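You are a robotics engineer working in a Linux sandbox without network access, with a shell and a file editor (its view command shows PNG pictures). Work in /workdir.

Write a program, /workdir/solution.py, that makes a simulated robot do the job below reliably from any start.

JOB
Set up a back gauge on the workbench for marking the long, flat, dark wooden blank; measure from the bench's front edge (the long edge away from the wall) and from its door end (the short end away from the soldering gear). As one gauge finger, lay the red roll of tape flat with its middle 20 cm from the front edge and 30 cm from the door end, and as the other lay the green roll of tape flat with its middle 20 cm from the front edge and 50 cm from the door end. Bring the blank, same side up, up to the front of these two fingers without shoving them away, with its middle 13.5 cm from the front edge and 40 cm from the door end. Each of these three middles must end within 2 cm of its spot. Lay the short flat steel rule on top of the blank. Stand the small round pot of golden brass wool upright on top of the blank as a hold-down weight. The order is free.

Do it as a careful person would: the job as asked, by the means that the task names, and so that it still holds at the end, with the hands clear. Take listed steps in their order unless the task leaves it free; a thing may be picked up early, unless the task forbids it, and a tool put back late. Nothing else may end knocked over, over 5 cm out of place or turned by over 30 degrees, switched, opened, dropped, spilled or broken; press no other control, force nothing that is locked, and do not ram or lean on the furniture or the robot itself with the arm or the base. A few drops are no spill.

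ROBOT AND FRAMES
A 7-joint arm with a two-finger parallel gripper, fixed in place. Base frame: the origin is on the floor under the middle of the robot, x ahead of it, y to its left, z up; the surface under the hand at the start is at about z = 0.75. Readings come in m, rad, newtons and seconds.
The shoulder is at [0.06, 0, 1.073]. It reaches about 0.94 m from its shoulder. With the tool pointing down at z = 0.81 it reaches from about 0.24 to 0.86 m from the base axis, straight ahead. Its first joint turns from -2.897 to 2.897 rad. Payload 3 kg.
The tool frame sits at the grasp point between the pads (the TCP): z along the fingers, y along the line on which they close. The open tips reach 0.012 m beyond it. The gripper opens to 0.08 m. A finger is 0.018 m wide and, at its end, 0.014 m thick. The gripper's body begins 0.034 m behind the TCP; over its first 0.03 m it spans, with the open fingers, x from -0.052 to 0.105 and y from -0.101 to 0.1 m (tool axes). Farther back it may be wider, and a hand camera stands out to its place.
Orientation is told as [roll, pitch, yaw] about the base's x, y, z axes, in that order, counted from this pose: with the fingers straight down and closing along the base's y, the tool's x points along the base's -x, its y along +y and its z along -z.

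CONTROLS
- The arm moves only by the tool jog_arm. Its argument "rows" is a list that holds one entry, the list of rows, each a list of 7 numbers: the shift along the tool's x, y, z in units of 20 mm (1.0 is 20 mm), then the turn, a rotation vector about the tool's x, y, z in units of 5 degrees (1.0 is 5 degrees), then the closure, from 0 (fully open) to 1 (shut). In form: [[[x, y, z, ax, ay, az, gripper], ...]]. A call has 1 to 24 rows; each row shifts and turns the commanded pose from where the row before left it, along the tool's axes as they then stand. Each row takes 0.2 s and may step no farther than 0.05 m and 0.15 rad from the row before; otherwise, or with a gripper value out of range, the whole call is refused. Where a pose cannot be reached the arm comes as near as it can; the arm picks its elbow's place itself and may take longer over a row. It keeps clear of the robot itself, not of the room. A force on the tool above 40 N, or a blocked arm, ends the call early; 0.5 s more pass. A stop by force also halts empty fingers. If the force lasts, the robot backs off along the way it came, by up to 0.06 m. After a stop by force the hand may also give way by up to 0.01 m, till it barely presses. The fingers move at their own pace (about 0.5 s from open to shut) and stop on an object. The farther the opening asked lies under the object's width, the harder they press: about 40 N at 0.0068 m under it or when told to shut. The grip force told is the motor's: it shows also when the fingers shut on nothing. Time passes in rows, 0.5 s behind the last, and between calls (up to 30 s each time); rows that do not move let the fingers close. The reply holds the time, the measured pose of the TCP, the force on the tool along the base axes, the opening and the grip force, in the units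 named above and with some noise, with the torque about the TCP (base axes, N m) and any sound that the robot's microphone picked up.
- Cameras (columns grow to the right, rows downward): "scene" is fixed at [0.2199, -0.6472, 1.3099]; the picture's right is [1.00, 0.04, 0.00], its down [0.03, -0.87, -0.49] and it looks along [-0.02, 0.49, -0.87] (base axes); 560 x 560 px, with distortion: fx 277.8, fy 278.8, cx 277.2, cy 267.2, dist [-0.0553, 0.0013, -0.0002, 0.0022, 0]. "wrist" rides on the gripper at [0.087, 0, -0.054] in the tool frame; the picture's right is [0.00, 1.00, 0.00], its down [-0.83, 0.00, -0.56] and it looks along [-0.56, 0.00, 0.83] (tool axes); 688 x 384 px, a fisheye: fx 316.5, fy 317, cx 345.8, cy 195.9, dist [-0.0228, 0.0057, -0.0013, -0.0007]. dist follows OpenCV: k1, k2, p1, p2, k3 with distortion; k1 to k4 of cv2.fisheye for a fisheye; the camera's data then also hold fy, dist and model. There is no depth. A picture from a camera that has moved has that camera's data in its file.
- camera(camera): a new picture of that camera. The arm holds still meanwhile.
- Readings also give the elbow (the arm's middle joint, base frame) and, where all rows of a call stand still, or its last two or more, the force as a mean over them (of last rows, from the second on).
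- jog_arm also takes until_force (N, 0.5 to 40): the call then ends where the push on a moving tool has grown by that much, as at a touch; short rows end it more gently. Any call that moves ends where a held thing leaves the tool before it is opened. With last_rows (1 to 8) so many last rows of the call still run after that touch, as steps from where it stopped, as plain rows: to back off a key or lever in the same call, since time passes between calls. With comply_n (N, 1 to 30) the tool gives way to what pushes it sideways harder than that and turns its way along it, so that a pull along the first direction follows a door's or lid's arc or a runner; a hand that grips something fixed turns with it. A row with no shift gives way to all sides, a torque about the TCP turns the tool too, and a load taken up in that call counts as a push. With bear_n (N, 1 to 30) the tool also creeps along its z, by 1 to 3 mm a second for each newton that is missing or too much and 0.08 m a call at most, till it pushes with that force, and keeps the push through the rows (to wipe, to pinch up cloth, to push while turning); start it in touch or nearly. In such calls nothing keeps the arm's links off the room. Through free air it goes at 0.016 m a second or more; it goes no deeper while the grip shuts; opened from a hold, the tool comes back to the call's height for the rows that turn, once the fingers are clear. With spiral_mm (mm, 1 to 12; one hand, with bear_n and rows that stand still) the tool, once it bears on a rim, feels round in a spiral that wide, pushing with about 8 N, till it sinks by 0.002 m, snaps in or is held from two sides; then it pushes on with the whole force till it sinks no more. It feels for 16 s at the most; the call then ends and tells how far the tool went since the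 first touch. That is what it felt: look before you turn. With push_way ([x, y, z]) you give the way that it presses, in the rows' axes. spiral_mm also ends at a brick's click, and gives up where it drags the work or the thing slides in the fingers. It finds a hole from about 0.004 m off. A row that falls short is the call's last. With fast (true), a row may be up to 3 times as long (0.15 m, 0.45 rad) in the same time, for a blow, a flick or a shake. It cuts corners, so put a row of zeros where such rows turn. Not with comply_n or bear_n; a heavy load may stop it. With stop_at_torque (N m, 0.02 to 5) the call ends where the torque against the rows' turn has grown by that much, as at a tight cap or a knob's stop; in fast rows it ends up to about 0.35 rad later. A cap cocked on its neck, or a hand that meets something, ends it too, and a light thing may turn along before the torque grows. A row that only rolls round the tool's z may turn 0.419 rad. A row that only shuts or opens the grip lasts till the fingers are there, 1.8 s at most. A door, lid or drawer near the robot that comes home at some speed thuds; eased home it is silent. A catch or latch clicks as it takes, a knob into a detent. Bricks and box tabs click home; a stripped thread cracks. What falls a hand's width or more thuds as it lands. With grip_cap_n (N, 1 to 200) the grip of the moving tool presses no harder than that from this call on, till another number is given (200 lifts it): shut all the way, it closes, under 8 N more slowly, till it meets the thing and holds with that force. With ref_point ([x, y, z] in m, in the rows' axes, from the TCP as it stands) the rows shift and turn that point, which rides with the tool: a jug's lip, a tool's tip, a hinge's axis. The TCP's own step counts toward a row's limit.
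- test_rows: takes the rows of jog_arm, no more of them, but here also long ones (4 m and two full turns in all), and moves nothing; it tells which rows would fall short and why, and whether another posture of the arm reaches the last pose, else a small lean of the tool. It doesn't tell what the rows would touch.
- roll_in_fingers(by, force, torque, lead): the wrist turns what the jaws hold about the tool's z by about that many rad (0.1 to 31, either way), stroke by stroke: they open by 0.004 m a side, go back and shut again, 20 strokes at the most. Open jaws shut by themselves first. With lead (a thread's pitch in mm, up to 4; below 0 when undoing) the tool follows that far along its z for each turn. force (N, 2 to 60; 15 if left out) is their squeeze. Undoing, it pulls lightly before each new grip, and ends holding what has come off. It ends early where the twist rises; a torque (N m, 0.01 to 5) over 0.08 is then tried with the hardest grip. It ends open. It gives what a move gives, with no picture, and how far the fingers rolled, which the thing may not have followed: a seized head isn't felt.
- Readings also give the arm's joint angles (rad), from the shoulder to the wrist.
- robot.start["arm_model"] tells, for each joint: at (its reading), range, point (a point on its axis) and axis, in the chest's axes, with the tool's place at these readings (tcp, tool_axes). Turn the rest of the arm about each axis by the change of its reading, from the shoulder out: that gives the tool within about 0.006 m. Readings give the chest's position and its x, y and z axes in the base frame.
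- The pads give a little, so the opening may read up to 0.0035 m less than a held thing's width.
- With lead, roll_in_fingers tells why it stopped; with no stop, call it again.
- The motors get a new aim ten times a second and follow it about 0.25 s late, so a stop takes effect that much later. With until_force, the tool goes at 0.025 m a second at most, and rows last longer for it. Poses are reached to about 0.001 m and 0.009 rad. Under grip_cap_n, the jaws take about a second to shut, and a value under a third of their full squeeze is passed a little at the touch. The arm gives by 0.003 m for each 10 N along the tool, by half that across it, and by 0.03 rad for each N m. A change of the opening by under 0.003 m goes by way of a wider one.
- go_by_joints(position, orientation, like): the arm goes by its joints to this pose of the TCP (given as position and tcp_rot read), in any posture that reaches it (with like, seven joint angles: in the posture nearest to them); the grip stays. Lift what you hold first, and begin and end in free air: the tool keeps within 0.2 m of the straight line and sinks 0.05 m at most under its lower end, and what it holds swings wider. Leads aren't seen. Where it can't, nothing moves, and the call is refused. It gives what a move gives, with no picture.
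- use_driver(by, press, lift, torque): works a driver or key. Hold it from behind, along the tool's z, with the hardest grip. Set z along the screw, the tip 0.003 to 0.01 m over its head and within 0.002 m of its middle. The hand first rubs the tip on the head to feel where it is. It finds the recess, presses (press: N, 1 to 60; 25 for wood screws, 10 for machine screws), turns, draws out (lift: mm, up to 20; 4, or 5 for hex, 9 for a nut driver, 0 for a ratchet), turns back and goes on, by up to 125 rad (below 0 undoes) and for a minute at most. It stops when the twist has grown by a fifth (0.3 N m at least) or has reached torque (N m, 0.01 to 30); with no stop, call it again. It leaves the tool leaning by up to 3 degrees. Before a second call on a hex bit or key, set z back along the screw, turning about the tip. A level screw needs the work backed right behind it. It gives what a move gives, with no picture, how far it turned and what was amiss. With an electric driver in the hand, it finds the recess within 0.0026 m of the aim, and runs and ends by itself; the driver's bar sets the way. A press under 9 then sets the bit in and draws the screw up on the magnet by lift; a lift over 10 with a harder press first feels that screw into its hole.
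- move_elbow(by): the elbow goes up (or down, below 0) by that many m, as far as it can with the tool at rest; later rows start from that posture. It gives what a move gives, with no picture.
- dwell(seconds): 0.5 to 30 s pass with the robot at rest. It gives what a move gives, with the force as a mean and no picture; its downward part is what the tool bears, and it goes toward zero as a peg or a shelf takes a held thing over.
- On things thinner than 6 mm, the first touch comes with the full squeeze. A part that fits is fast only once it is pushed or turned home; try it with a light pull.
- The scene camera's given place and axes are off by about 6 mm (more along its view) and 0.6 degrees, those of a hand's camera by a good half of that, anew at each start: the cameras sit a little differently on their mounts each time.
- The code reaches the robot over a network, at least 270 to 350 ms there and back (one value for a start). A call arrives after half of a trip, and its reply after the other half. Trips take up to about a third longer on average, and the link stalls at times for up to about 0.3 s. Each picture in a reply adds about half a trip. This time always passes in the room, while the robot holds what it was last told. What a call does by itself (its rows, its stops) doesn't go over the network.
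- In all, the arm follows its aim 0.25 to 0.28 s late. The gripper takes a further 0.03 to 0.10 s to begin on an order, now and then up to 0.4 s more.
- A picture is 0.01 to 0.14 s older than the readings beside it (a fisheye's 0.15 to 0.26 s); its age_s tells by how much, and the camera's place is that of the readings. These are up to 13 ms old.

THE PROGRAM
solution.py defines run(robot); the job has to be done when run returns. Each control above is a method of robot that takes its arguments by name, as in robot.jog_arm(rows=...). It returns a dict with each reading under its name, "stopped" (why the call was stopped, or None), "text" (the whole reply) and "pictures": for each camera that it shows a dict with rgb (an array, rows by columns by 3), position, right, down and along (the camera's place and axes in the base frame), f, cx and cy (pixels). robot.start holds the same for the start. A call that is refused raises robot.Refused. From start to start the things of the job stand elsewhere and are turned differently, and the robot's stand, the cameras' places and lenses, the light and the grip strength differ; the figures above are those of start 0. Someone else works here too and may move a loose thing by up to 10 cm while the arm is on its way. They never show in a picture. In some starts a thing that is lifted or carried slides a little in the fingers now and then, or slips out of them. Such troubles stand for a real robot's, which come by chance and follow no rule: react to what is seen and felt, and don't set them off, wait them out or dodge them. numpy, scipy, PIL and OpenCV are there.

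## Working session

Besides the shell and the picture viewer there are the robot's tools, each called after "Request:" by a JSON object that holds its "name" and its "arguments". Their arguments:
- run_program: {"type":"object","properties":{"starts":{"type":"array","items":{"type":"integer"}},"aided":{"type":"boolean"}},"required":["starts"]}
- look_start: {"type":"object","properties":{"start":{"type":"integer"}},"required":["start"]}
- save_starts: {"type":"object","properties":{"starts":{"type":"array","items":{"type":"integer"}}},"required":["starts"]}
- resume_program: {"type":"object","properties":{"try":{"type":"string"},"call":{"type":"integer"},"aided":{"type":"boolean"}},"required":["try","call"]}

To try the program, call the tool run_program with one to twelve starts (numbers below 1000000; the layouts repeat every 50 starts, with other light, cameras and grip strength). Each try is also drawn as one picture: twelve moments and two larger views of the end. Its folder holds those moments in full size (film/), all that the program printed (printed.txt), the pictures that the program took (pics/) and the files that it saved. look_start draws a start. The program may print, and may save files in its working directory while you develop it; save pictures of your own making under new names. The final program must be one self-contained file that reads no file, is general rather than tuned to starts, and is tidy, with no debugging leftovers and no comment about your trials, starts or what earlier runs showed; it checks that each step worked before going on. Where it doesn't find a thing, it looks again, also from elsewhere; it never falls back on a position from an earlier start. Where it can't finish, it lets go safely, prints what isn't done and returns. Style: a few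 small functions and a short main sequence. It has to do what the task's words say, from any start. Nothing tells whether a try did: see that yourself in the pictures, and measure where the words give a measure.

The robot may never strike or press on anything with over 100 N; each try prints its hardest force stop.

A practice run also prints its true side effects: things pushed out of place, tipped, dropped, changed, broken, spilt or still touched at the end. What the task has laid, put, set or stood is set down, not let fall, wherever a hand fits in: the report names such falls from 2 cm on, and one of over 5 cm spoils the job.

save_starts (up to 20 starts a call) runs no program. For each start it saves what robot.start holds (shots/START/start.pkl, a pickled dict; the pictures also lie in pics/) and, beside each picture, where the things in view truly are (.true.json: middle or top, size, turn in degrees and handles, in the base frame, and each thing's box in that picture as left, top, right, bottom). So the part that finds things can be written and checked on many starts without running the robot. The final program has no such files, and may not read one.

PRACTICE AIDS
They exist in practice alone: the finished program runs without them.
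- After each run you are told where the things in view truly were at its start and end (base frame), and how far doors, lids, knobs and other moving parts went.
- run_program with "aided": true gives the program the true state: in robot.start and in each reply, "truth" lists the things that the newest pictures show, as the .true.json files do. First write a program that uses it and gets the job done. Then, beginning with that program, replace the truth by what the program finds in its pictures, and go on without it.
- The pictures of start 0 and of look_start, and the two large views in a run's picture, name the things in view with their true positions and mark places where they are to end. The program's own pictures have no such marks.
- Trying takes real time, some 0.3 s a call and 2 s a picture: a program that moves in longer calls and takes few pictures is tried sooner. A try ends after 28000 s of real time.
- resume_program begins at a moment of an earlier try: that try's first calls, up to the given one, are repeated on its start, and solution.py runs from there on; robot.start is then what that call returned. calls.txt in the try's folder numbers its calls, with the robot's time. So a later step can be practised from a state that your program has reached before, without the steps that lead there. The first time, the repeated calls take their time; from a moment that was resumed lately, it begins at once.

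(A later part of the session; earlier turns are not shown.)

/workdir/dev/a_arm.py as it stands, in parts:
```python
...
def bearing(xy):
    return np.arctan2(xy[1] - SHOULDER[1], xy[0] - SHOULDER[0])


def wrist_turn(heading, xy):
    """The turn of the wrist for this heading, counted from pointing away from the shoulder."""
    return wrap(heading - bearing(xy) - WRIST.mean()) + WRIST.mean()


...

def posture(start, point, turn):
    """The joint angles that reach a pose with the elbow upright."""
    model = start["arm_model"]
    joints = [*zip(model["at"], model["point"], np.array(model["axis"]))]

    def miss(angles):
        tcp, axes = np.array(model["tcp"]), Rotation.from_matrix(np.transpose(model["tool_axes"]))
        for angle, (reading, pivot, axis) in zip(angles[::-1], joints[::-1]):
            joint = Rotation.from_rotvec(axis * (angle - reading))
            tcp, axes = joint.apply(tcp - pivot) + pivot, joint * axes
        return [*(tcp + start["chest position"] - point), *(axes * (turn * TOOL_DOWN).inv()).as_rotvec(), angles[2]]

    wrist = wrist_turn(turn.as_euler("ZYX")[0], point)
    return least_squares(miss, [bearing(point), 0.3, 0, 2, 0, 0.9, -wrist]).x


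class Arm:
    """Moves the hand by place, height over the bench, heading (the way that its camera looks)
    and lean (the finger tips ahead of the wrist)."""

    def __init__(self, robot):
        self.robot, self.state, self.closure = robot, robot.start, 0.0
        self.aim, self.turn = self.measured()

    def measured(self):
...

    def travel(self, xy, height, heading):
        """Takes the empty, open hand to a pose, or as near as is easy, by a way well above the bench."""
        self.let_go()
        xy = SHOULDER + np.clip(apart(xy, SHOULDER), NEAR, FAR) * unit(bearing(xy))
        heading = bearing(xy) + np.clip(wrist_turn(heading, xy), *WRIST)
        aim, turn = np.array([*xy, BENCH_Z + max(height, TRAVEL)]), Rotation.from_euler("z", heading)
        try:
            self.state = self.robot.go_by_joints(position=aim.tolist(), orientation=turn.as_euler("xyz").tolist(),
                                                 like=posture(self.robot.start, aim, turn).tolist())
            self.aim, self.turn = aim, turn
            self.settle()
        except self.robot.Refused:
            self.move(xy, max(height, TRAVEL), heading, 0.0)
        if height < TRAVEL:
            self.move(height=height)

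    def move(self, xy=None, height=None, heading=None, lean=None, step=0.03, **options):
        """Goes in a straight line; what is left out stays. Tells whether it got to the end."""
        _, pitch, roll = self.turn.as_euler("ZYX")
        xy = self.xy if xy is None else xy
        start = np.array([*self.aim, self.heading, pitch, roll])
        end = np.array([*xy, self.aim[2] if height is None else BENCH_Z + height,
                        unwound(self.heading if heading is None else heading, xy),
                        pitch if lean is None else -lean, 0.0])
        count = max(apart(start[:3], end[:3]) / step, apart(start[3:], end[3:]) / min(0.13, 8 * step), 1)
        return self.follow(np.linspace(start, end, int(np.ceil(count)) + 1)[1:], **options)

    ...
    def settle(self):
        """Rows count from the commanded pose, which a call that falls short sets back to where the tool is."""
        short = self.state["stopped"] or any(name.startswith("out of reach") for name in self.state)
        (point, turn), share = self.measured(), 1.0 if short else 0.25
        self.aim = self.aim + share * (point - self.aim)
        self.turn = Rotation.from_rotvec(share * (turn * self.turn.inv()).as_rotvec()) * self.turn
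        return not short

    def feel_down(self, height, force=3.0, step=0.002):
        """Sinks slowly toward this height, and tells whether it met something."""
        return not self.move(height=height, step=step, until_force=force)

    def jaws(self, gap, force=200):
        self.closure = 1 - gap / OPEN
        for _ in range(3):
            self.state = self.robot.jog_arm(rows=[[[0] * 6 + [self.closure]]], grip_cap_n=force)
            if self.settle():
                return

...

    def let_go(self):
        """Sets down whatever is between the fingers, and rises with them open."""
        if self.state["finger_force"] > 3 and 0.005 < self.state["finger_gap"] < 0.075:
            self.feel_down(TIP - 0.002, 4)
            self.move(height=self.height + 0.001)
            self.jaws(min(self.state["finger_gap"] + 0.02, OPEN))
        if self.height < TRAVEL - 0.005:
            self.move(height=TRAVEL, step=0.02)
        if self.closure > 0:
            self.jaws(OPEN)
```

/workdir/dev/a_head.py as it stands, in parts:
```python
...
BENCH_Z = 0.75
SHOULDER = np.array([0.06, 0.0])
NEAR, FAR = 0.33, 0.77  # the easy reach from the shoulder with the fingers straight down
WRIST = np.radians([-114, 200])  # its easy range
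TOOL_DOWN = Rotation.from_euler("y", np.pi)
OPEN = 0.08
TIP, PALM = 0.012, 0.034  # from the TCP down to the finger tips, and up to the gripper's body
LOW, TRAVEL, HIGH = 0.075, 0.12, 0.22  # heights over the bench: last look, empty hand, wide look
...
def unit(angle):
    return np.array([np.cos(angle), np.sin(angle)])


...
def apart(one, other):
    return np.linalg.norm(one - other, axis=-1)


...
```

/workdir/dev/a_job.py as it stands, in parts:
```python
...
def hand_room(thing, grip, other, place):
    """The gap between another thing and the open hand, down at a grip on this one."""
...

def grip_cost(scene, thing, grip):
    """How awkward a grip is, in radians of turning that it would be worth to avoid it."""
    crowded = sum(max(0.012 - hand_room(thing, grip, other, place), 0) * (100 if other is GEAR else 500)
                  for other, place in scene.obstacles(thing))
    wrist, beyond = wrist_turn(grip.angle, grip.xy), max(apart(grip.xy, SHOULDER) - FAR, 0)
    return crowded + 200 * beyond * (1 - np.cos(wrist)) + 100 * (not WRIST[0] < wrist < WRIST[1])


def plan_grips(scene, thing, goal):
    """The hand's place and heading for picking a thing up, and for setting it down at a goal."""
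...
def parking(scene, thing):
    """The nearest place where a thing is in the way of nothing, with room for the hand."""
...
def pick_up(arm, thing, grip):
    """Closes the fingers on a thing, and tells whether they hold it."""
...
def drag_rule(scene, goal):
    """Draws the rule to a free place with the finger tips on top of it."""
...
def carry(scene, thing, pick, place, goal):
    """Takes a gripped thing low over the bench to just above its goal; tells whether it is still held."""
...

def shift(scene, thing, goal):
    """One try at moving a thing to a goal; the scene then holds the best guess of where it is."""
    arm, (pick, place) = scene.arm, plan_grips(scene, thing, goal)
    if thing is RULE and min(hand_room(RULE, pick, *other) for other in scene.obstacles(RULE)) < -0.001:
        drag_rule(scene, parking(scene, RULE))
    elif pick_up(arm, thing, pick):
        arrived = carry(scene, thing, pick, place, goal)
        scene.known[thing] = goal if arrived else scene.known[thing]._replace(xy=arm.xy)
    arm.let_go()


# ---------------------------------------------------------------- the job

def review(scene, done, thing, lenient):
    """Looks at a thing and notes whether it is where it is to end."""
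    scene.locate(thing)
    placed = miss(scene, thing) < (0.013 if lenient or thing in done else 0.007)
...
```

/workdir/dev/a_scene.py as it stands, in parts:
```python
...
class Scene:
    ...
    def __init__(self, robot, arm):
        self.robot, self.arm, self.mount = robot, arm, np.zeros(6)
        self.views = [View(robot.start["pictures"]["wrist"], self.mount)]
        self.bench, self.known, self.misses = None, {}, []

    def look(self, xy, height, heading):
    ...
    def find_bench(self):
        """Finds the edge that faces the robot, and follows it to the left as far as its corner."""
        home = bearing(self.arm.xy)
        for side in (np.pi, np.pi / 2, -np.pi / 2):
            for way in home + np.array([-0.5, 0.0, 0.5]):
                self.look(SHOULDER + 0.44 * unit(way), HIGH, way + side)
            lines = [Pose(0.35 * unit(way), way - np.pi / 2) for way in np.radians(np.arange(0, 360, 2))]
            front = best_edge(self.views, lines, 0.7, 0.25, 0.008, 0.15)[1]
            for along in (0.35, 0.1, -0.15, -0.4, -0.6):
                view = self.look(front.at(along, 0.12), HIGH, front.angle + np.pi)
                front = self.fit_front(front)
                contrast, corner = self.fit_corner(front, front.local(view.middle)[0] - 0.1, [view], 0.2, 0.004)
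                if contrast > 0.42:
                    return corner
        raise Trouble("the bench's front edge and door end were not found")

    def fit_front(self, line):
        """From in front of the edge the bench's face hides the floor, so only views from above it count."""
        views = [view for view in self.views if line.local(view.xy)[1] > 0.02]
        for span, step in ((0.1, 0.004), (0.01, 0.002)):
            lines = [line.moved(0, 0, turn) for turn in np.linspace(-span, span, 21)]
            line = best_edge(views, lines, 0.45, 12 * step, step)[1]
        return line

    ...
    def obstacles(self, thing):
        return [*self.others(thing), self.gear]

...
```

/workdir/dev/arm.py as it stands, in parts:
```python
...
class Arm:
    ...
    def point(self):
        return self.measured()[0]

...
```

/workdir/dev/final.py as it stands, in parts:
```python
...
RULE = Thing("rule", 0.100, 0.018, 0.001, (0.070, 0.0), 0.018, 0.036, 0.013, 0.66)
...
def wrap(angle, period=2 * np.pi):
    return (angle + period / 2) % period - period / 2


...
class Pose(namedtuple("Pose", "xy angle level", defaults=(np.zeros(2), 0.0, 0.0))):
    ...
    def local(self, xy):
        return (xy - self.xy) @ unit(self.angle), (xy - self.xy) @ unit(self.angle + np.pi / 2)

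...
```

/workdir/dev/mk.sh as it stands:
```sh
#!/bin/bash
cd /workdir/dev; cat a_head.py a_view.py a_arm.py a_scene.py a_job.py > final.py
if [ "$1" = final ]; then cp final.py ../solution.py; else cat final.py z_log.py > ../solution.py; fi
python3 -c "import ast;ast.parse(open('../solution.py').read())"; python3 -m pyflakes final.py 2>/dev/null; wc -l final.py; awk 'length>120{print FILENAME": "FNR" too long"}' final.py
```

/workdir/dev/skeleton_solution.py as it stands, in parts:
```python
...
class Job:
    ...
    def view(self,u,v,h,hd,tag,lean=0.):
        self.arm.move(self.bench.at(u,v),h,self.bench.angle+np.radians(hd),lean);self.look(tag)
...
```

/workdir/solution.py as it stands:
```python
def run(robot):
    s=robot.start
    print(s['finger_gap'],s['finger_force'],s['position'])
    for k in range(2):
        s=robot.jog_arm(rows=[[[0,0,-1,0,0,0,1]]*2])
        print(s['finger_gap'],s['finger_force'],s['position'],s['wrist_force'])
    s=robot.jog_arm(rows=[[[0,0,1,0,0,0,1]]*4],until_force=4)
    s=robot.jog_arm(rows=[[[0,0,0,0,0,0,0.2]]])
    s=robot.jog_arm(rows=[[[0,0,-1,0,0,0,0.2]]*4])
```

```bash
cd /workdir/dev && python3 - <<'E'
import re
p='a_arm.py';s=open(p).read()
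old=s[s.index('def posture('):s.index('class Arm:')]
new='''def tool_pose(start, angles):
    """The TCP's place and turn at these joint angles."""
    model = start["arm_model"]
    tcp, axes = np.array(model["tcp"]), Rotation.from_matrix(np.transpose(model["tool_axes"]))
    for angle, reading, pivot, axis in [*zip(angles, model["at"], model["point"], model["axis"])][::-1]:
        joint = Rotation.from_rotvec(np.multiply(axis, angle - reading))
        tcp, axes = joint.apply(tcp - pivot) + pivot, joint * axes
    return tcp + start["chest position"], axes * TOOL_DOWN.inv()


def posture(start, point, turn):
    """The joint angles that reach a pose with the elbow upright."""
    def miss(angles):
        tcp, axes = tool_pose(start, angles)
        return [*(tcp - point), *(axes * turn.inv()).as_rotvec(), angles[2]]

    wrist = wrist_turn(turn.as_euler("ZYX")[0], point)
    return least_squares(miss, [bearing(point), 0.3, 0, 2, 0, 0.9, -wrist]).x


'''
s=s.replace(old,new)
old=s[s.index('    def travel('):s.index('    def move(')]
new='''    def swing(self, point, turn, angles):
        """Goes by the joints to a pose, in a posture near these angles. Tells whether it could."""
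        try:
            self.state = self.robot.go_by_joints(position=point.tolist(), orientation=turn.as_euler("xyz").tolist(),
                                                 like=angles.tolist())
        except self.robot.Refused:
            return False
        self.aim, self.turn = point, turn
        return self.settle()

    def unwind(self):
        """Frees an arm that reaches round the post behind the robot: it backs off, folds up and turns ahead."""
        side = np.sign(bearing(self.xy))
        stations = [self.state["joint angles"]] + [[side * base, lift, side * twist, bend, 0, 1, 0]
                                                   for base, lift, twist, bend in UNWINDING]
        for one, other in zip(stations, stations[1:]):
            for angles in np.linspace(one, other, 4)[1:]:
                self.swing(*tool_pose(self.robot.start, angles), angles)

    def travel(self, xy, height, heading):
        """Takes the empty, open hand to a pose, or as near as is easy, by a way well above the bench."""
        self.let_go()
        xy = SHOULDER + np.clip(apart(xy, SHOULDER), NEAR, FAR) * unit(np.clip(bearing(xy), -SWEEP, SWEEP))
        heading = bearing(xy) + np.clip(wrist_turn(heading, xy), *WRIST)
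        aim, turn = np.array([*xy, BENCH_Z + max(height, TRAVEL)]), Rotation.from_euler("z", heading)
        angles = posture(self.robot.start, aim, turn)
        if not self.swing(aim, turn, angles):
            if abs(bearing(self.xy)) > SWEEP + 0.1:
                self.unwind()
            if not self.swing(aim, turn, angles):
                self.move(xy, max(height, TRAVEL), heading, 0.0)
        if height < TRAVEL:
            self.move(height=height)

'''
s=s.replace(old,new)
old=s[s.index('    def let_go('):]
new='''    def let_go(self):
        """Sets down whatever is between the fingers, and rises with them open."""
        if self.state["finger_gap"] > OPEN * (1 - self.closure) + 0.002:
            self.feel_down(TIP - 0.002, 4)
            self.move(height=self.height + 0.001)
            self.jaws(min(self.state["finger_gap"] + 0.02, OPEN))
        if self.height < TRAVEL - 0.005:
            self.move(height=TRAVEL, step=0.02)
        if self.closure > 0:
            self.jaws(OPEN)


'''
s=s.replace(old,new)
open(p,'w').write(s)
p='a_head.py';s=open(p).read()
s=s.replace('''WRIST = np.radians([-114, 200])  # its easy range
''','''WRIST = np.radians([-114, 200])  # its easy range
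SWEEP = 1.85  # the hand's bearing to either side that keeps the arm off the camera's post
UNWINDING = [(2.6, -0.3, 0.55, 2.3), (2.6, -0.9, 0, 1.4), (0, -0.9, 0, 1.4), (0, -0.3, 0, 2.3)]  # joints 1 to 4
''')
open(p,'w').write(s)
E
cat a_head.py a_view.py a_arm.py > ../solution.py; cat >> ../solution.py <<'E'
def run(robot):
    arm=Arm(robot)
    sw=arm.swing
    def swing(p,t,a):
        r=sw(p,t,a);print(r,np.round(p,2),np.round(a,2),np.round(arm.state['joint angles'],2),arm.state['stopped']);return r
    arm.swing=swing
    arm.travel(SHOULDER+0.44*unit(0.85),HIGH,0.85+np.pi)
E
```

```text
(no output)
```

Request:
{"name": "run_program", "arguments": {"starts": [33]}}

```text
start 33: the program ran to its end; ended at 29 s after 14 calls; force stops 0; side effects: none; picture: runs/035_start33/film.png
truly, at the start (base frame, m): insulating tape middle [0.227, 0.624, 0.759], turned -177.0 degrees; workbench front top [0.134, 0.46, 0.75], turned -45.0 degrees; insulating tape middle [0.177, 0.7, 0.759], turned -45.0 degrees; dark timber offcut middle [0.19, 0.288, 0.765], turned -45.0 degrees; steel rule middle [0.325, 0.58, 0.751], turned -45.0 degrees; brass wool tip cleaner middle [0.31, 0.582, 0.764], turned 175.0 degrees
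truly, at the end (base frame, m): insulating tape middle [0.227, 0.624, 0.759], turned -177.0 degrees; workbench front top [0.134, 0.46, 0.75], turned -45.0 degrees; insulating tape middle [0.177, 0.7, 0.759], turned -45.0 degrees; dark timber offcut middle [0.19, 0.288, 0.765], turned -45.0 degrees; steel rule middle [0.325, 0.58, 0.751], turned -45.0 degrees; brass wool tip cleaner middle [0.31, 0.582, 0.764], turned 175.0 degrees; large cross screwdriver middle [0.458, 0.495, 0.795], turned -133.0 degrees; player front panel middle [0.459, 0.562, 0.789], turned 40.0 degrees; player top cover middle [0.535, 0.507, 0.765], turned -50.0 degrees; soldering iron middle [0.652, 0.292, 0.789], turned 45.0 degrees; white vape middle [0.591, 0.518, 0.791], turned -31.0 degrees; iron stand middle [0.66, 0.3, 0.779], turned -45.0 degrees; oval cap middle [0.575, 0.578, 0.792], turned -67.0 degrees; red lead plug middle [0.449, 0.65, 0.789], turned -68.0 degrees; cleaning dish middle [0.659, 0.402, 0.76], turned -45.0 degrees; black lead plug middle [0.442, 0.666, 0.789], turned -68.0 degrees
False [0.35 0.33 0.97] [ 0.85 -0.17  0.    2.55 -0.    0.76 -3.14] [ 0.75 -0.74  1.34  2.49  0.86  1.06  1.5 ] None
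True [-0.31  0.27  1.04] [ 1.37 -0.6   1.08  2.43  0.57  1.04  1.  ] [ 1.37 -0.59  1.08  2.43  0.57  1.04  1.  ] None
True [-0.39  0.14  1.09] [ 1.98 -0.45  0.81  2.36  0.29  1.02  0.5 ] [ 1.96 -0.46  0.83  2.37  0.3   1.02  0.48] None
True [-0.43  0.    1.1 ] [ 2.6  -0.3   0.55  2.3   0.    1.    0.  ] [ 2.54 -0.31  0.6   2.3   0.02  1.   -0.02] None
True [-0.44  0.06  1.37] [ 2.6  -0.5   0.37  2.    0.    1.    0.  ] [ 2.54 -0.51  0.41  2.    0.04  1.   -0.02] None
True [-0.3   0.08  1.63] [ 2.6  -0.7   0.18  1.7   0.    1.    0.  ] [ 2.54 -0.71  0.21  1.7   0.06  1.   -0.04] None
True [-0.04  0.06  1.81] [ 2.6 -0.9  0.   1.4  0.   1.   0. ] [ 2.55 -0.9  -0.    1.4   0.06  1.01 -0.04] None
True [0.04 0.11 1.81] [ 1.73 -0.9   0.    1.4   0.    1.    0.  ] [ 1.7  -0.9  -0.    1.4   0.04  1.   -0.02] None
True [0.13 0.09 1.81] [ 0.87 -0.9   0.    1.4   0.    1.    0.  ] [ 0.85 -0.9   0.    1.4   0.02  1.   -0.01] None
False [ 0.18 -0.    1.81] [ 0.  -0.9  0.   1.4  0.   1.   0. ] [ 0.85 -0.9   0.    1.4   0.02  1.   -0.01] None
True [ 0.42 -0.    1.64] [ 0.  -0.7  0.   1.7  0.   1.   0. ] [-0.   -0.7   0.    1.7   0.    0.99  0.  ] None
True [0.55 0.   1.39] [ 0.  -0.5  0.   2.   0.   1.   0. ] [-0.  -0.5  0.   2.   0.   1.   0. ] None
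True [0.55 0.   1.12] [ 0.  -0.3  0.   2.3  0.   1.   0. ] [-0.   -0.3   0.    2.31  0.    0.99  0.  ] None
True [0.35 0.33 0.97] [ 0.85 -0.17  0.    2.55 -0.    0.76 -3.14] [ 0.78 -0.17  0.07  2.56  0.02  0.75 -3.15] None
```

```bash
cd /workdir/dev && python3 - <<'E'
p='a_scene.py';s=open(p).read()
s=s.replace('''        self.bench, self.known, self.misses = None, {}, []
''','''        self.bench, self.known = None, {}
        self.misses, self.failed_grips = [], []
''')
s=s.replace("home = bearing(self.arm.xy)\n","home = np.clip(bearing(self.arm.xy), 0.5 - SWEEP, SWEEP - 0.5)\n")
s=s.replace("views = [view for view in self.views if line.local(view.xy)[1] > 0.02]\n","views = [view for view in self.views if line.local(view.xy)[1] > 0.02] or self.views\n")
open(p,'w').write(s)
p='a_job.py';s=open(p).read()
s=s.replace('''def grip_cost(scene, thing, grip):''','''def failures(scene, grip):
    """How often a grip like this one has not taken hold."""
    return sum(apart(grip.xy, failed.xy) < 0.015 and abs(wrap(grip.angle - failed.angle, np.pi)) < 0.6
               for failed in scene.failed_grips)


def grip_cost(scene, thing, grip):''')
s=s.replace('''    return crowded + 200 * beyond * (1 - np.cos(wrist)) + 100 * (not WRIST[0] < wrist < WRIST[1])
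''','''    stretched = 200 * beyond * (1 - np.cos(wrist)) + 100 * (not WRIST[0] < wrist < WRIST[1])
    return crowded + stretched + failures(scene, grip)
''')
old=s[s.index('def shift('):s.index('# ---------------------------------------------------------------- the job')]
new='''def shift(scene, thing, goal):
    """One try at moving a thing to a goal; the scene then holds the best guess of where it is."""
    arm, (pick, place) = scene.arm, plan_grips(scene, thing, goal)
    crowded = min(hand_room(thing, pick, *other) for other in scene.obstacles(thing)) < -0.001
    if thing is RULE and pick.level == 0 and (crowded or failures(scene, pick)):
        drag_rule(scene, parking(scene, RULE))
        scene.failed_grips.clear()
    elif pick_up(arm, thing, pick):
        arrived = carry(scene, thing, pick, place, goal)
        scene.known[thing] = goal if arrived else scene.known[thing]._replace(xy=arm.xy)
    else:
        scene.failed_grips.append(pick)
    arm.let_go()


'''
s=s.replace(old,new)
open(p,'w').write(s)
E
./mk.sh
```

```text
843 final.py
```

Request:
{"name": "run_program", "arguments": {"starts": [33,36,39,383,550,86]}}

```text
start 33: the program ran to its end; ended at 318 s after 172 calls; force stops 0; side effects: none; picture: runs/036_start33/film.png
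truly, at the start (base frame, m): insulating tape middle [0.227, 0.624, 0.759], turned -177.0 degrees; workbench front top [0.134, 0.46, 0.75], turned -45.0 degrees; insulating tape middle [0.177, 0.7, 0.759], turned -45.0 degrees; dark timber offcut middle [0.19, 0.288, 0.765], turned -45.0 degrees; steel rule middle [0.325, 0.58, 0.751], turned -45.0 degrees; brass wool tip cleaner middle [0.31, 0.582, 0.764], turned 175.0 degrees
truly, at the end (base frame, m): insulating tape middle [0.027, 0.668, 0.759], turned -177.0 degrees; workbench front top [0.134, 0.46, 0.75], turned -45.0 degrees; insulating tape middle [0.17, 0.527, 0.759], turned -45.0 degrees; dark timber offcut middle [0.056, 0.554, 0.765], turned -43.0 degrees; steel rule middle [0.107, 0.505, 0.776], turned 137.0 degrees; brass wool tip cleaner middle [0.032, 0.576, 0.788], turned -168.0 degrees; tweezers leg middle [0.322, 0.759, 0.755], turned to -0.0 degrees (shut 0.0, open 4.0); steel tweezers middle [0.315, 0.751, 0.751], turned -128.0 degrees; desoldering pump middle [0.175, 0.848, 0.759], turned 10.0 degrees; player front panel middle [0.459, 0.562, 0.789], turned 40.0 degrees; red lead plug middle [0.449, 0.65, 0.789], turned -68.0 degrees; black lead plug middle [0.442, 0.666, 0.789], turned -68.0 degrees; pump plunger middle [0.217, 0.855, 0.763], slid to 0.034 (shut 0.0, open 0.036); blown fuse middle [0.296, 0.819, 0.756], turned 31.0 degrees; red test probe middle [0.383, 0.743, 0.755], turned -110.0 degrees; large cross screwdriver middle [0.458, 0.495, 0.795], turned -133.0 degrees
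truly, parts that move: tweezers leg turns from 0 (shut) to 4 (open) degrees: -0 at the start, -0 to -0 on the way, -0 at the end; meter dial turns from 0 (shut) to 180 (open) degrees: 90 at the start, 90 to 90 on the way, 90 at the end; station power switch turns from -12 (shut) to 12 (open) degrees: -12 at the start, -12 to -12 on the way, -12 at the end; pump plunger slides from 0 (shut) to 36 (open) mm: 34 at the start, 34 to 34 on the way, 34 at the end; pump release button slides from 0 (shut) to 2 (open) mm: -0 at the start, -0 to -0 on the way, -0 at the end; narrow ribbon cable turns from -12 (shut) to 80 (open) degrees: 2 at the start, 2 to 2 on the way, 2 at the end; wide ribbon cable turns from -12 (shut) to 80 (open) degrees: -0 at the start, -0 to -0 on the way, -0 at the end
end t=318 pics=44 cpu=17  front0.44/0.13 red gre bla pot rul

start 36: the program ran to its end; ended at 357 s after 191 calls; force stops 0; side effects: none; picture: runs/036_start36/film.png
truly, at the start (base frame, m): insulating tape middle [0.304, 0.693, 0.759], turned -129.0 degrees; workbench front top [0.205, 0.53, 0.75], turned -45.0 degrees; insulating tape middle [0.243, 0.757, 0.759], turned 140.0 degrees; dark timber offcut middle [0.527, 0.208, 0.765], turned -45.0 degrees; steel rule middle [0.407, 0.684, 0.751], turned 140.0 degrees; brass wool tip cleaner middle [0.417, 0.629, 0.764], turned 38.0 degrees
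truly, at the end (base frame, m): insulating tape middle [0.096, 0.739, 0.759], turned -129.0 degrees; workbench front top [0.205, 0.53, 0.75], turned -45.0 degrees; insulating tape middle [0.238, 0.6, 0.759], turned 140.0 degrees; dark timber offcut middle [0.126, 0.624, 0.765], turned -43.0 degrees; steel rule middle [0.174, 0.576, 0.776], turned 137.0 degrees; brass wool tip cleaner middle [0.101, 0.647, 0.788], turned 69.0 degrees; tweezers leg middle [0.392, 0.83, 0.755], turned to -0.0 degrees (shut 0.0, open 4.0); desoldering pump middle [0.246, 0.918, 0.759], turned 10.0 degrees; steel tweezers middle [0.385, 0.821, 0.751], turned -128.0 degrees; pump release button middle [0.265, 0.922, 0.771], slid to -0.0 (shut 0.0, open 0.002); player front panel middle [0.53, 0.632, 0.789], turned 40.0 degrees; pump plunger middle [0.287, 0.926, 0.763], slid to 0.034 (shut 0.0, open 0.036); red lead plug middle [0.52, 0.72, 0.789], turned -68.0 degrees; black lead plug middle [0.513, 0.737, 0.789], turned -68.0 degrees; blown fuse middle [0.367, 0.889, 0.756], turned 31.0 degrees; red test probe middle [0.454, 0.813, 0.755], turned -110.0 degrees
truly, parts that move: temperature dial turns from -125 (shut) to 125 (open) degrees: -125 at the start, -125 to -125 on the way, -125 at the end; tweezers leg turns from 0 (shut) to 4 (open) degrees: -0 at the start, -0 to -0 on the way, -0 at the end; meter dial turns from 0 (shut) to 180 (open) degrees: 90 at the start, 90 to 90 on the way, 90 at the end; pump release button slides from 0 (shut) to 2 (open) mm: -0 at the start, -0 to -0 on the way, -0 at the end; pump plunger slides from 0 (shut) to 36 (open) mm: 34 at the start, 34 to 34 on the way, 34 at the end; narrow ribbon cable turns from -12 (shut) to 80 (open) degrees: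 2 at the start, 2 to 2 on the way, 2 at the end
end t=357 pics=50 cpu=23  front0.50/0.16 red gre bla pot rul:NOPICK drag rul

start 39: the program ran to its end; ended at 371 s after 205 calls; force stops 0; side effects: none; picture: runs/036_start39/film.png
truly, at the start (base frame, m): insulating tape middle [0.389, 0.629, 0.759], turned -45.0 degrees; workbench front top [0.276, 0.46, 0.75], turned -45.0 degrees; insulating tape middle [0.318, 0.7, 0.759], turned -45.0 degrees; dark timber offcut middle [0.586, 0.225, 0.765], turned -45.0 degrees; steel rule middle [0.467, 0.58, 0.751], turned -45.0 degrees; brass wool tip cleaner middle [0.488, 0.516, 0.764], turned -45.0 degrees; desoldering pump middle [0.316, 0.848, 0.759], turned 10.0 degrees; pump release button middle [0.335, 0.851, 0.771], slid to -0.0 (shut 0.0, open 0.002)
truly, at the end (base frame, m): insulating tape middle [0.168, 0.668, 0.759], turned -47.0 degrees; workbench front top [0.276, 0.46, 0.75], turned -45.0 degrees; insulating tape middle [0.31, 0.527, 0.759], turned -45.0 degrees; dark timber offcut middle [0.194, 0.555, 0.765], turned -43.0 degrees; steel rule middle [0.244, 0.506, 0.776], turned -43.0 degrees; brass wool tip cleaner middle [0.171, 0.578, 0.788], turned -42.0 degrees; tweezers leg middle [0.463, 0.76, 0.755], turned to -0.0 degrees (shut 0.0, open 4.0); desoldering pump middle [0.316, 0.848, 0.759], turned 10.0 degrees; steel tweezers middle [0.456, 0.751, 0.751], turned -128.0 degrees; pump release button middle [0.335, 0.851, 0.771], slid to -0.0 (shut 0.0, open 0.002); player front panel middle [0.601, 0.562, 0.789], turned 40.0 degrees; pump plunger middle [0.358, 0.855, 0.763], slid to 0.034 (shut 0.0, open 0.036); red lead plug middle [0.59, 0.65, 0.789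], turned -68.0 degrees; black lead plug middle [0.583, 0.667, 0.789], turned -68.0 degrees; blown fuse middle [0.437, 0.819, 0.756], turned 31.0 degrees; red test probe middle [0.524, 0.743, 0.755], turned -110.0 degrees
truly, parts that move: pump release button slides from 0 (shut) to 2 (open) mm: -0 at the start, -0 to -0 on the way, -0 at the end; tweezers leg turns from 0 (shut) to 4 (open) degrees: -0 at the start, -0 to -0 on the way, -0 at the end; pump plunger slides from 0 (shut) to 36 (open) mm: 34 at the start, 34 to 34 on the way, 34 at the end; meter dial turns from 0 (shut) to 180 (open) degrees: 90 at the start, 90 to 90 on the way, 90 at the end; narrow ribbon cable turns from -12 (shut) to 80 (open) degrees: 2 at the start, 2 to 2 on the way, 2 at the end; select button slides from 0 (shut) to 2 (open) mm: -0 at the start, -0 to -0 on the way, -0 at the end; wide ribbon cable turns from -12 (shut) to 80 (open) degrees: -0 at the start, -0 to -0 on the way, -0 at the end
end t=371 pics=55 cpu=21  front0.54/0.14 moved:red red gre bla LOST bla pot LOST pot rul

start 383: the program ran to its end; ended at 299 s after 159 calls; force stops 0; side effects: none; picture: runs/036_start383/film.png
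truly, at the start (base frame, m): insulating tape middle [0.227, 0.624, 0.759], turned -177.0 degrees; workbench front top [0.134, 0.46, 0.75], turned -45.0 degrees; insulating tape middle [0.176, 0.7, 0.759], turned -45.0 degrees; dark timber offcut middle [0.19, 0.288, 0.765], turned -45.0 degrees; steel rule middle [0.325, 0.58, 0.751], turned -45.0 degrees; brass wool tip cleaner middle [0.309, 0.582, 0.764], turned 175.0 degrees
truly, at the end (base frame, m): insulating tape middle [0.029, 0.665, 0.759], turned -177.0 degrees; workbench front top [0.134, 0.46, 0.75], turned -45.0 degrees; insulating tape middle [0.17, 0.526, 0.759], turned -45.0 degrees; dark timber offcut middle [0.057, 0.552, 0.765], turned -43.0 degrees; steel rule middle [0.106, 0.504, 0.776], turned 137.0 degrees; brass wool tip cleaner middle [0.033, 0.574, 0.788], turned -168.0 degrees; tweezers leg middle [0.321, 0.76, 0.755], turned to -0.0 degrees (shut 0.0, open 4.0); steel tweezers middle [0.314, 0.751, 0.751], turned -128.0 degrees; desoldering pump middle [0.175, 0.848, 0.759], turned 10.0 degrees; player front panel middle [0.459, 0.562, 0.789], turned 40.0 degrees; pump plunger middle [0.216, 0.855, 0.763], slid to 0.034 (shut 0.0, open 0.036); red lead plug middle [0.449, 0.65, 0.789], turned -68.0 degrees; black lead plug middle [0.442, 0.666, 0.789], turned -68.0 degrees; blown fuse middle [0.296, 0.819, 0.756], turned 31.0 degrees; red test probe middle [0.383, 0.743, 0.755], turned -110.0 degrees; large cross screwdriver middle [0.458, 0.495, 0.795], turned -133.0 degrees
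truly, parts that move: tweezers leg turns from 0 (shut) to 4 (open) degrees: -0 at the start, -0 to -0 on the way, -0 at the end; meter dial turns from 0 (shut) to 180 (open) degrees: 90 at the start, 90 to 90 on the way, 90 at the end; station power switch turns from -12 (shut) to 12 (open) degrees: -12 at the start, -12 to -12 on the way, -12 at the end; temperature dial turns from -125 (shut) to 125 (open) degrees: -125 at the start, -125 to -125 on the way, -125 at the end; pump plunger slides from 0 (shut) to 36 (open) mm: 34 at the start, 34 to 34 on the way, 34 at the end; pump release button slides from 0 (shut) to 2 (open) mm: -0 at the start, -0 to -0 on the way, -0 at the end; narrow ribbon cable turns from -12 (shut) to 80 (open) degrees: 2 at the start, 2 to 2 on the way, 2 at the end; wide ribbon cable turns from -12 (shut) to 80 (open) degrees: -0 at the start, -0 to -0 on the way, -0 at the end
end t=299 pics=44 cpu=18  front0.42/0.14 red gre bla pot rul

start 550: the program ran to its end; ended at 302 s after 157 calls; force stops 0; side effects: none; picture: runs/036_start550/film.png
truly, at the start (base frame, m): insulating tape middle [0.27, -0.62, 0.759], turned 180.0 degrees; workbench front top [0.23, -0.42, 0.75], turned 180.0 degrees; insulating tape middle [0.351, -0.607, 0.759], turned -174.0 degrees; dark timber offcut middle [0.069, -0.385, 0.765], turned 180.0 degrees; steel rule middle [0.18, -0.64, 0.751], turned 180.0 degrees; brass wool tip cleaner middle [0.159, -0.669, 0.764], turned -101.0 degrees; soldering iron middle [-0.255, -0.667, 0.789], turned -90.0 degrees; large cross screwdriver middle [0.026, -0.674, 0.795], turned 92.0 degrees; player top cover middle [-0.02, -0.737, 0.765], turned 175.0 degrees; iron stand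 middle [-0.255, -0.679, 0.779], turned 180.0 degrees; player front panel middle [0.072, -0.722, 0.789], turned -95.0 degrees; solder reel middle [-0.328, -0.636, 0.761], turned -90.0 degrees; white vape middle [-0.052, -0.784, 0.791], turned -166.0 degrees; cleaning dish middle [-0.182, -0.75, 0.76], turned 180.0 degrees; oval cap middle [0.002, -0.815, 0.792], turned 158.0 degrees
truly, at the end (base frame, m): insulating tape middle [0.453, -0.493, 0.759], turned 180.0 degrees; workbench front top [0.23, -0.42, 0.75], turned 180.0 degrees; insulating tape middle [0.252, -0.493, 0.759], turned -174.0 degrees; dark timber offcut middle [0.351, -0.43, 0.765], turned -178.0 degrees; steel rule middle [0.281, -0.43, 0.776], turned 1.0 degrees; brass wool tip cleaner middle [0.382, -0.428, 0.788], turned -84.0 degrees; tweezers leg middle [0.309, -0.765, 0.755], turned to -0.0 degrees (shut 0.0, open 4.0); steel tweezers middle [0.308, -0.753, 0.751], turned 97.0 degrees; desoldering pump middle [0.475, -0.723, 0.759], turned -125.0 degrees; player front panel middle [0.072, -0.722, 0.789], turned -95.0 degrees; red lead plug middle [0.142, -0.777, 0.789], turned 157.0 degrees; black lead plug middle [0.158, -0.784, 0.789], turned 157.0 degrees; pump plunger middle [0.451, -0.758, 0.763], slid to 0.034 (shut 0.0, open 0.036); blown fuse middle [0.369, -0.788, 0.756], turned -104.0 degrees; red test probe middle [0.254, -0.796, 0.755], turned 115.0 degrees; large cross screwdriver middle [0.026, -0.674, 0.795], turned 92.0 degrees
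truly, parts that move: tweezers leg turns from 0 (shut) to 4 (open) degrees: -0 at the start, -0 to -0 on the way, -0 at the end; meter dial turns from 0 (shut) to 180 (open) degrees: 90 at the start, 90 to 90 on the way, 90 at the end; pump plunger slides from 0 (shut) to 36 (open) mm: 34 at the start, 34 to 34 on the way, 34 at the end; pump release button slides from 0 (shut) to 2 (open) mm: -0 at the start, -0 to -0 on the way, -0 at the end; narrow ribbon cable turns from -12 (shut) to 80 (open) degrees: 2 at the start, 2 to 2 on the way, 2 at the end
end t=302 pics=43 cpu=18  front0.44/0.12 red gre bla pot rul

start 86: the program ran to its end; ended at 389 s after 194 calls; force stops 0; side effects: none; picture: runs/036_start86/film.png
truly, at the start (base frame, m): insulating tape middle [0.304, 0.693, 0.759], turned -129.0 degrees; workbench front top [0.205, 0.53, 0.75], turned -45.0 degrees; insulating tape middle [0.243, 0.757, 0.759], turned 140.0 degrees; dark timber offcut middle [0.527, 0.208, 0.765], turned -45.0 degrees; steel rule middle [0.406, 0.684, 0.751], turned 140.0 degrees; brass wool tip cleaner middle [0.417, 0.629, 0.764], turned 38.0 degrees
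truly, at the end (base frame, m): insulating tape middle [0.099, 0.739, 0.759], turned -129.0 degrees; workbench front top [0.205, 0.53, 0.75], turned -45.0 degrees; insulating tape middle [0.24, 0.597, 0.759], turned 141.0 degrees; dark timber offcut middle [0.129, 0.624, 0.765], turned -43.0 degrees; steel rule middle [0.179, 0.574, 0.776], turned 137.0 degrees; brass wool tip cleaner middle [0.105, 0.645, 0.788], turned 69.0 degrees; tweezers leg middle [0.392, 0.83, 0.755], turned to -0.0 degrees (shut 0.0, open 4.0); steel tweezers middle [0.385, 0.822, 0.751], turned -128.0 degrees; desoldering pump middle [0.246, 0.918, 0.759], turned 10.0 degrees; player front panel middle [0.53, 0.633, 0.789], turned 40.0 degrees; pump release button middle [0.264, 0.922, 0.771], slid to -0.0 (shut 0.0, open 0.002); red lead plug middle [0.519, 0.721, 0.789], turned -68.0 degrees; black lead plug middle [0.513, 0.737, 0.789], turned -68.0 degrees; pump plunger middle [0.287, 0.926, 0.763], slid to 0.034 (shut 0.0, open 0.036); blown fuse middle [0.366, 0.89, 0.756], turned 31.0 degrees; red test probe middle [0.453, 0.814, 0.755], turned -110.0 degrees
truly, parts that move: tweezers leg turns from 0 (shut) to 4 (open) degrees: -0 at the start, -0 to -0 on the way, -0 at the end; meter dial turns from 0 (shut) to 180 (open) degrees: 90 at the start, 90 to 90 on the way, 90 at the end; pump release button slides from 0 (shut) to 2 (open) mm: -0 at the start, -0 to -0 on the way, -0 at the end; pump plunger slides from 0 (shut) to 36 (open) mm: 34 at the start, 34 to 34 on the way, 34 at the end; narrow ribbon cable turns from -12 (shut) to 80 (open) degrees: 2 at the start, 2 to 2 on the way, 2 at the end; wide ribbon cable turns from -12 (shut) to 80 (open) degrees: -0 at the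 start, -0 to -0 on the way, -0 at the end
end t=389 pics=51 cpu=23  front0.52/0.19 red gre bla pot rul:NOPICK drag rul
```

```bash
cd /workdir && dev/mk.sh && ls runs | tail -7 && grep -v "^  see" runs/036_start39/log.txt | grep -A6 -B2 "CARRY.*False"
```

```text
843 final.py
035_start33
036_start33
036_start36
036_start383
036_start39
036_start550
036_start86
PICK blank True (0.893 0.180) hd 180 h 0.0149 gap 0.0400 t=176
 via (0.710 0.140)
CARRY blank False (0.893 0.180) goal (0.400 0.139) hd -178 h 0.0285 gap 0.0410 None t=177
   short stopped in row 2: the force on the tool changed by as much as was aske [] h 0.0302
 close 34 blank 0.17 False t=187
 close 35 blank 0.17 True t=189
REVIEW blank 0.5155 False
 close 36 blank 0.075 True t=192
PICK blank True (0.894 0.179) hd -180 h 0.0153 gap 0.0399 t=204
--
 via (0.475 0.227)
   short stopped in row 7: the held thing left the tool; the commanded pose is  [] h 0.0513
CARRY pot False (0.508 0.255) goal (0.364 0.136) hd 17 h 0.0513 gap 0.0000 stopped in row 7: the held thing left the tool; the commanded pose is now the measured one t=245
 close 39 blank 0.17 True t=251
REVIEW blank 0.0033 True
 close 40 pot 0.12 False t=255
 close 42 pot 0.12 True t=264
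REVIEW pot 0.2004 False
 close 43 pot 0.075 True t=267
```

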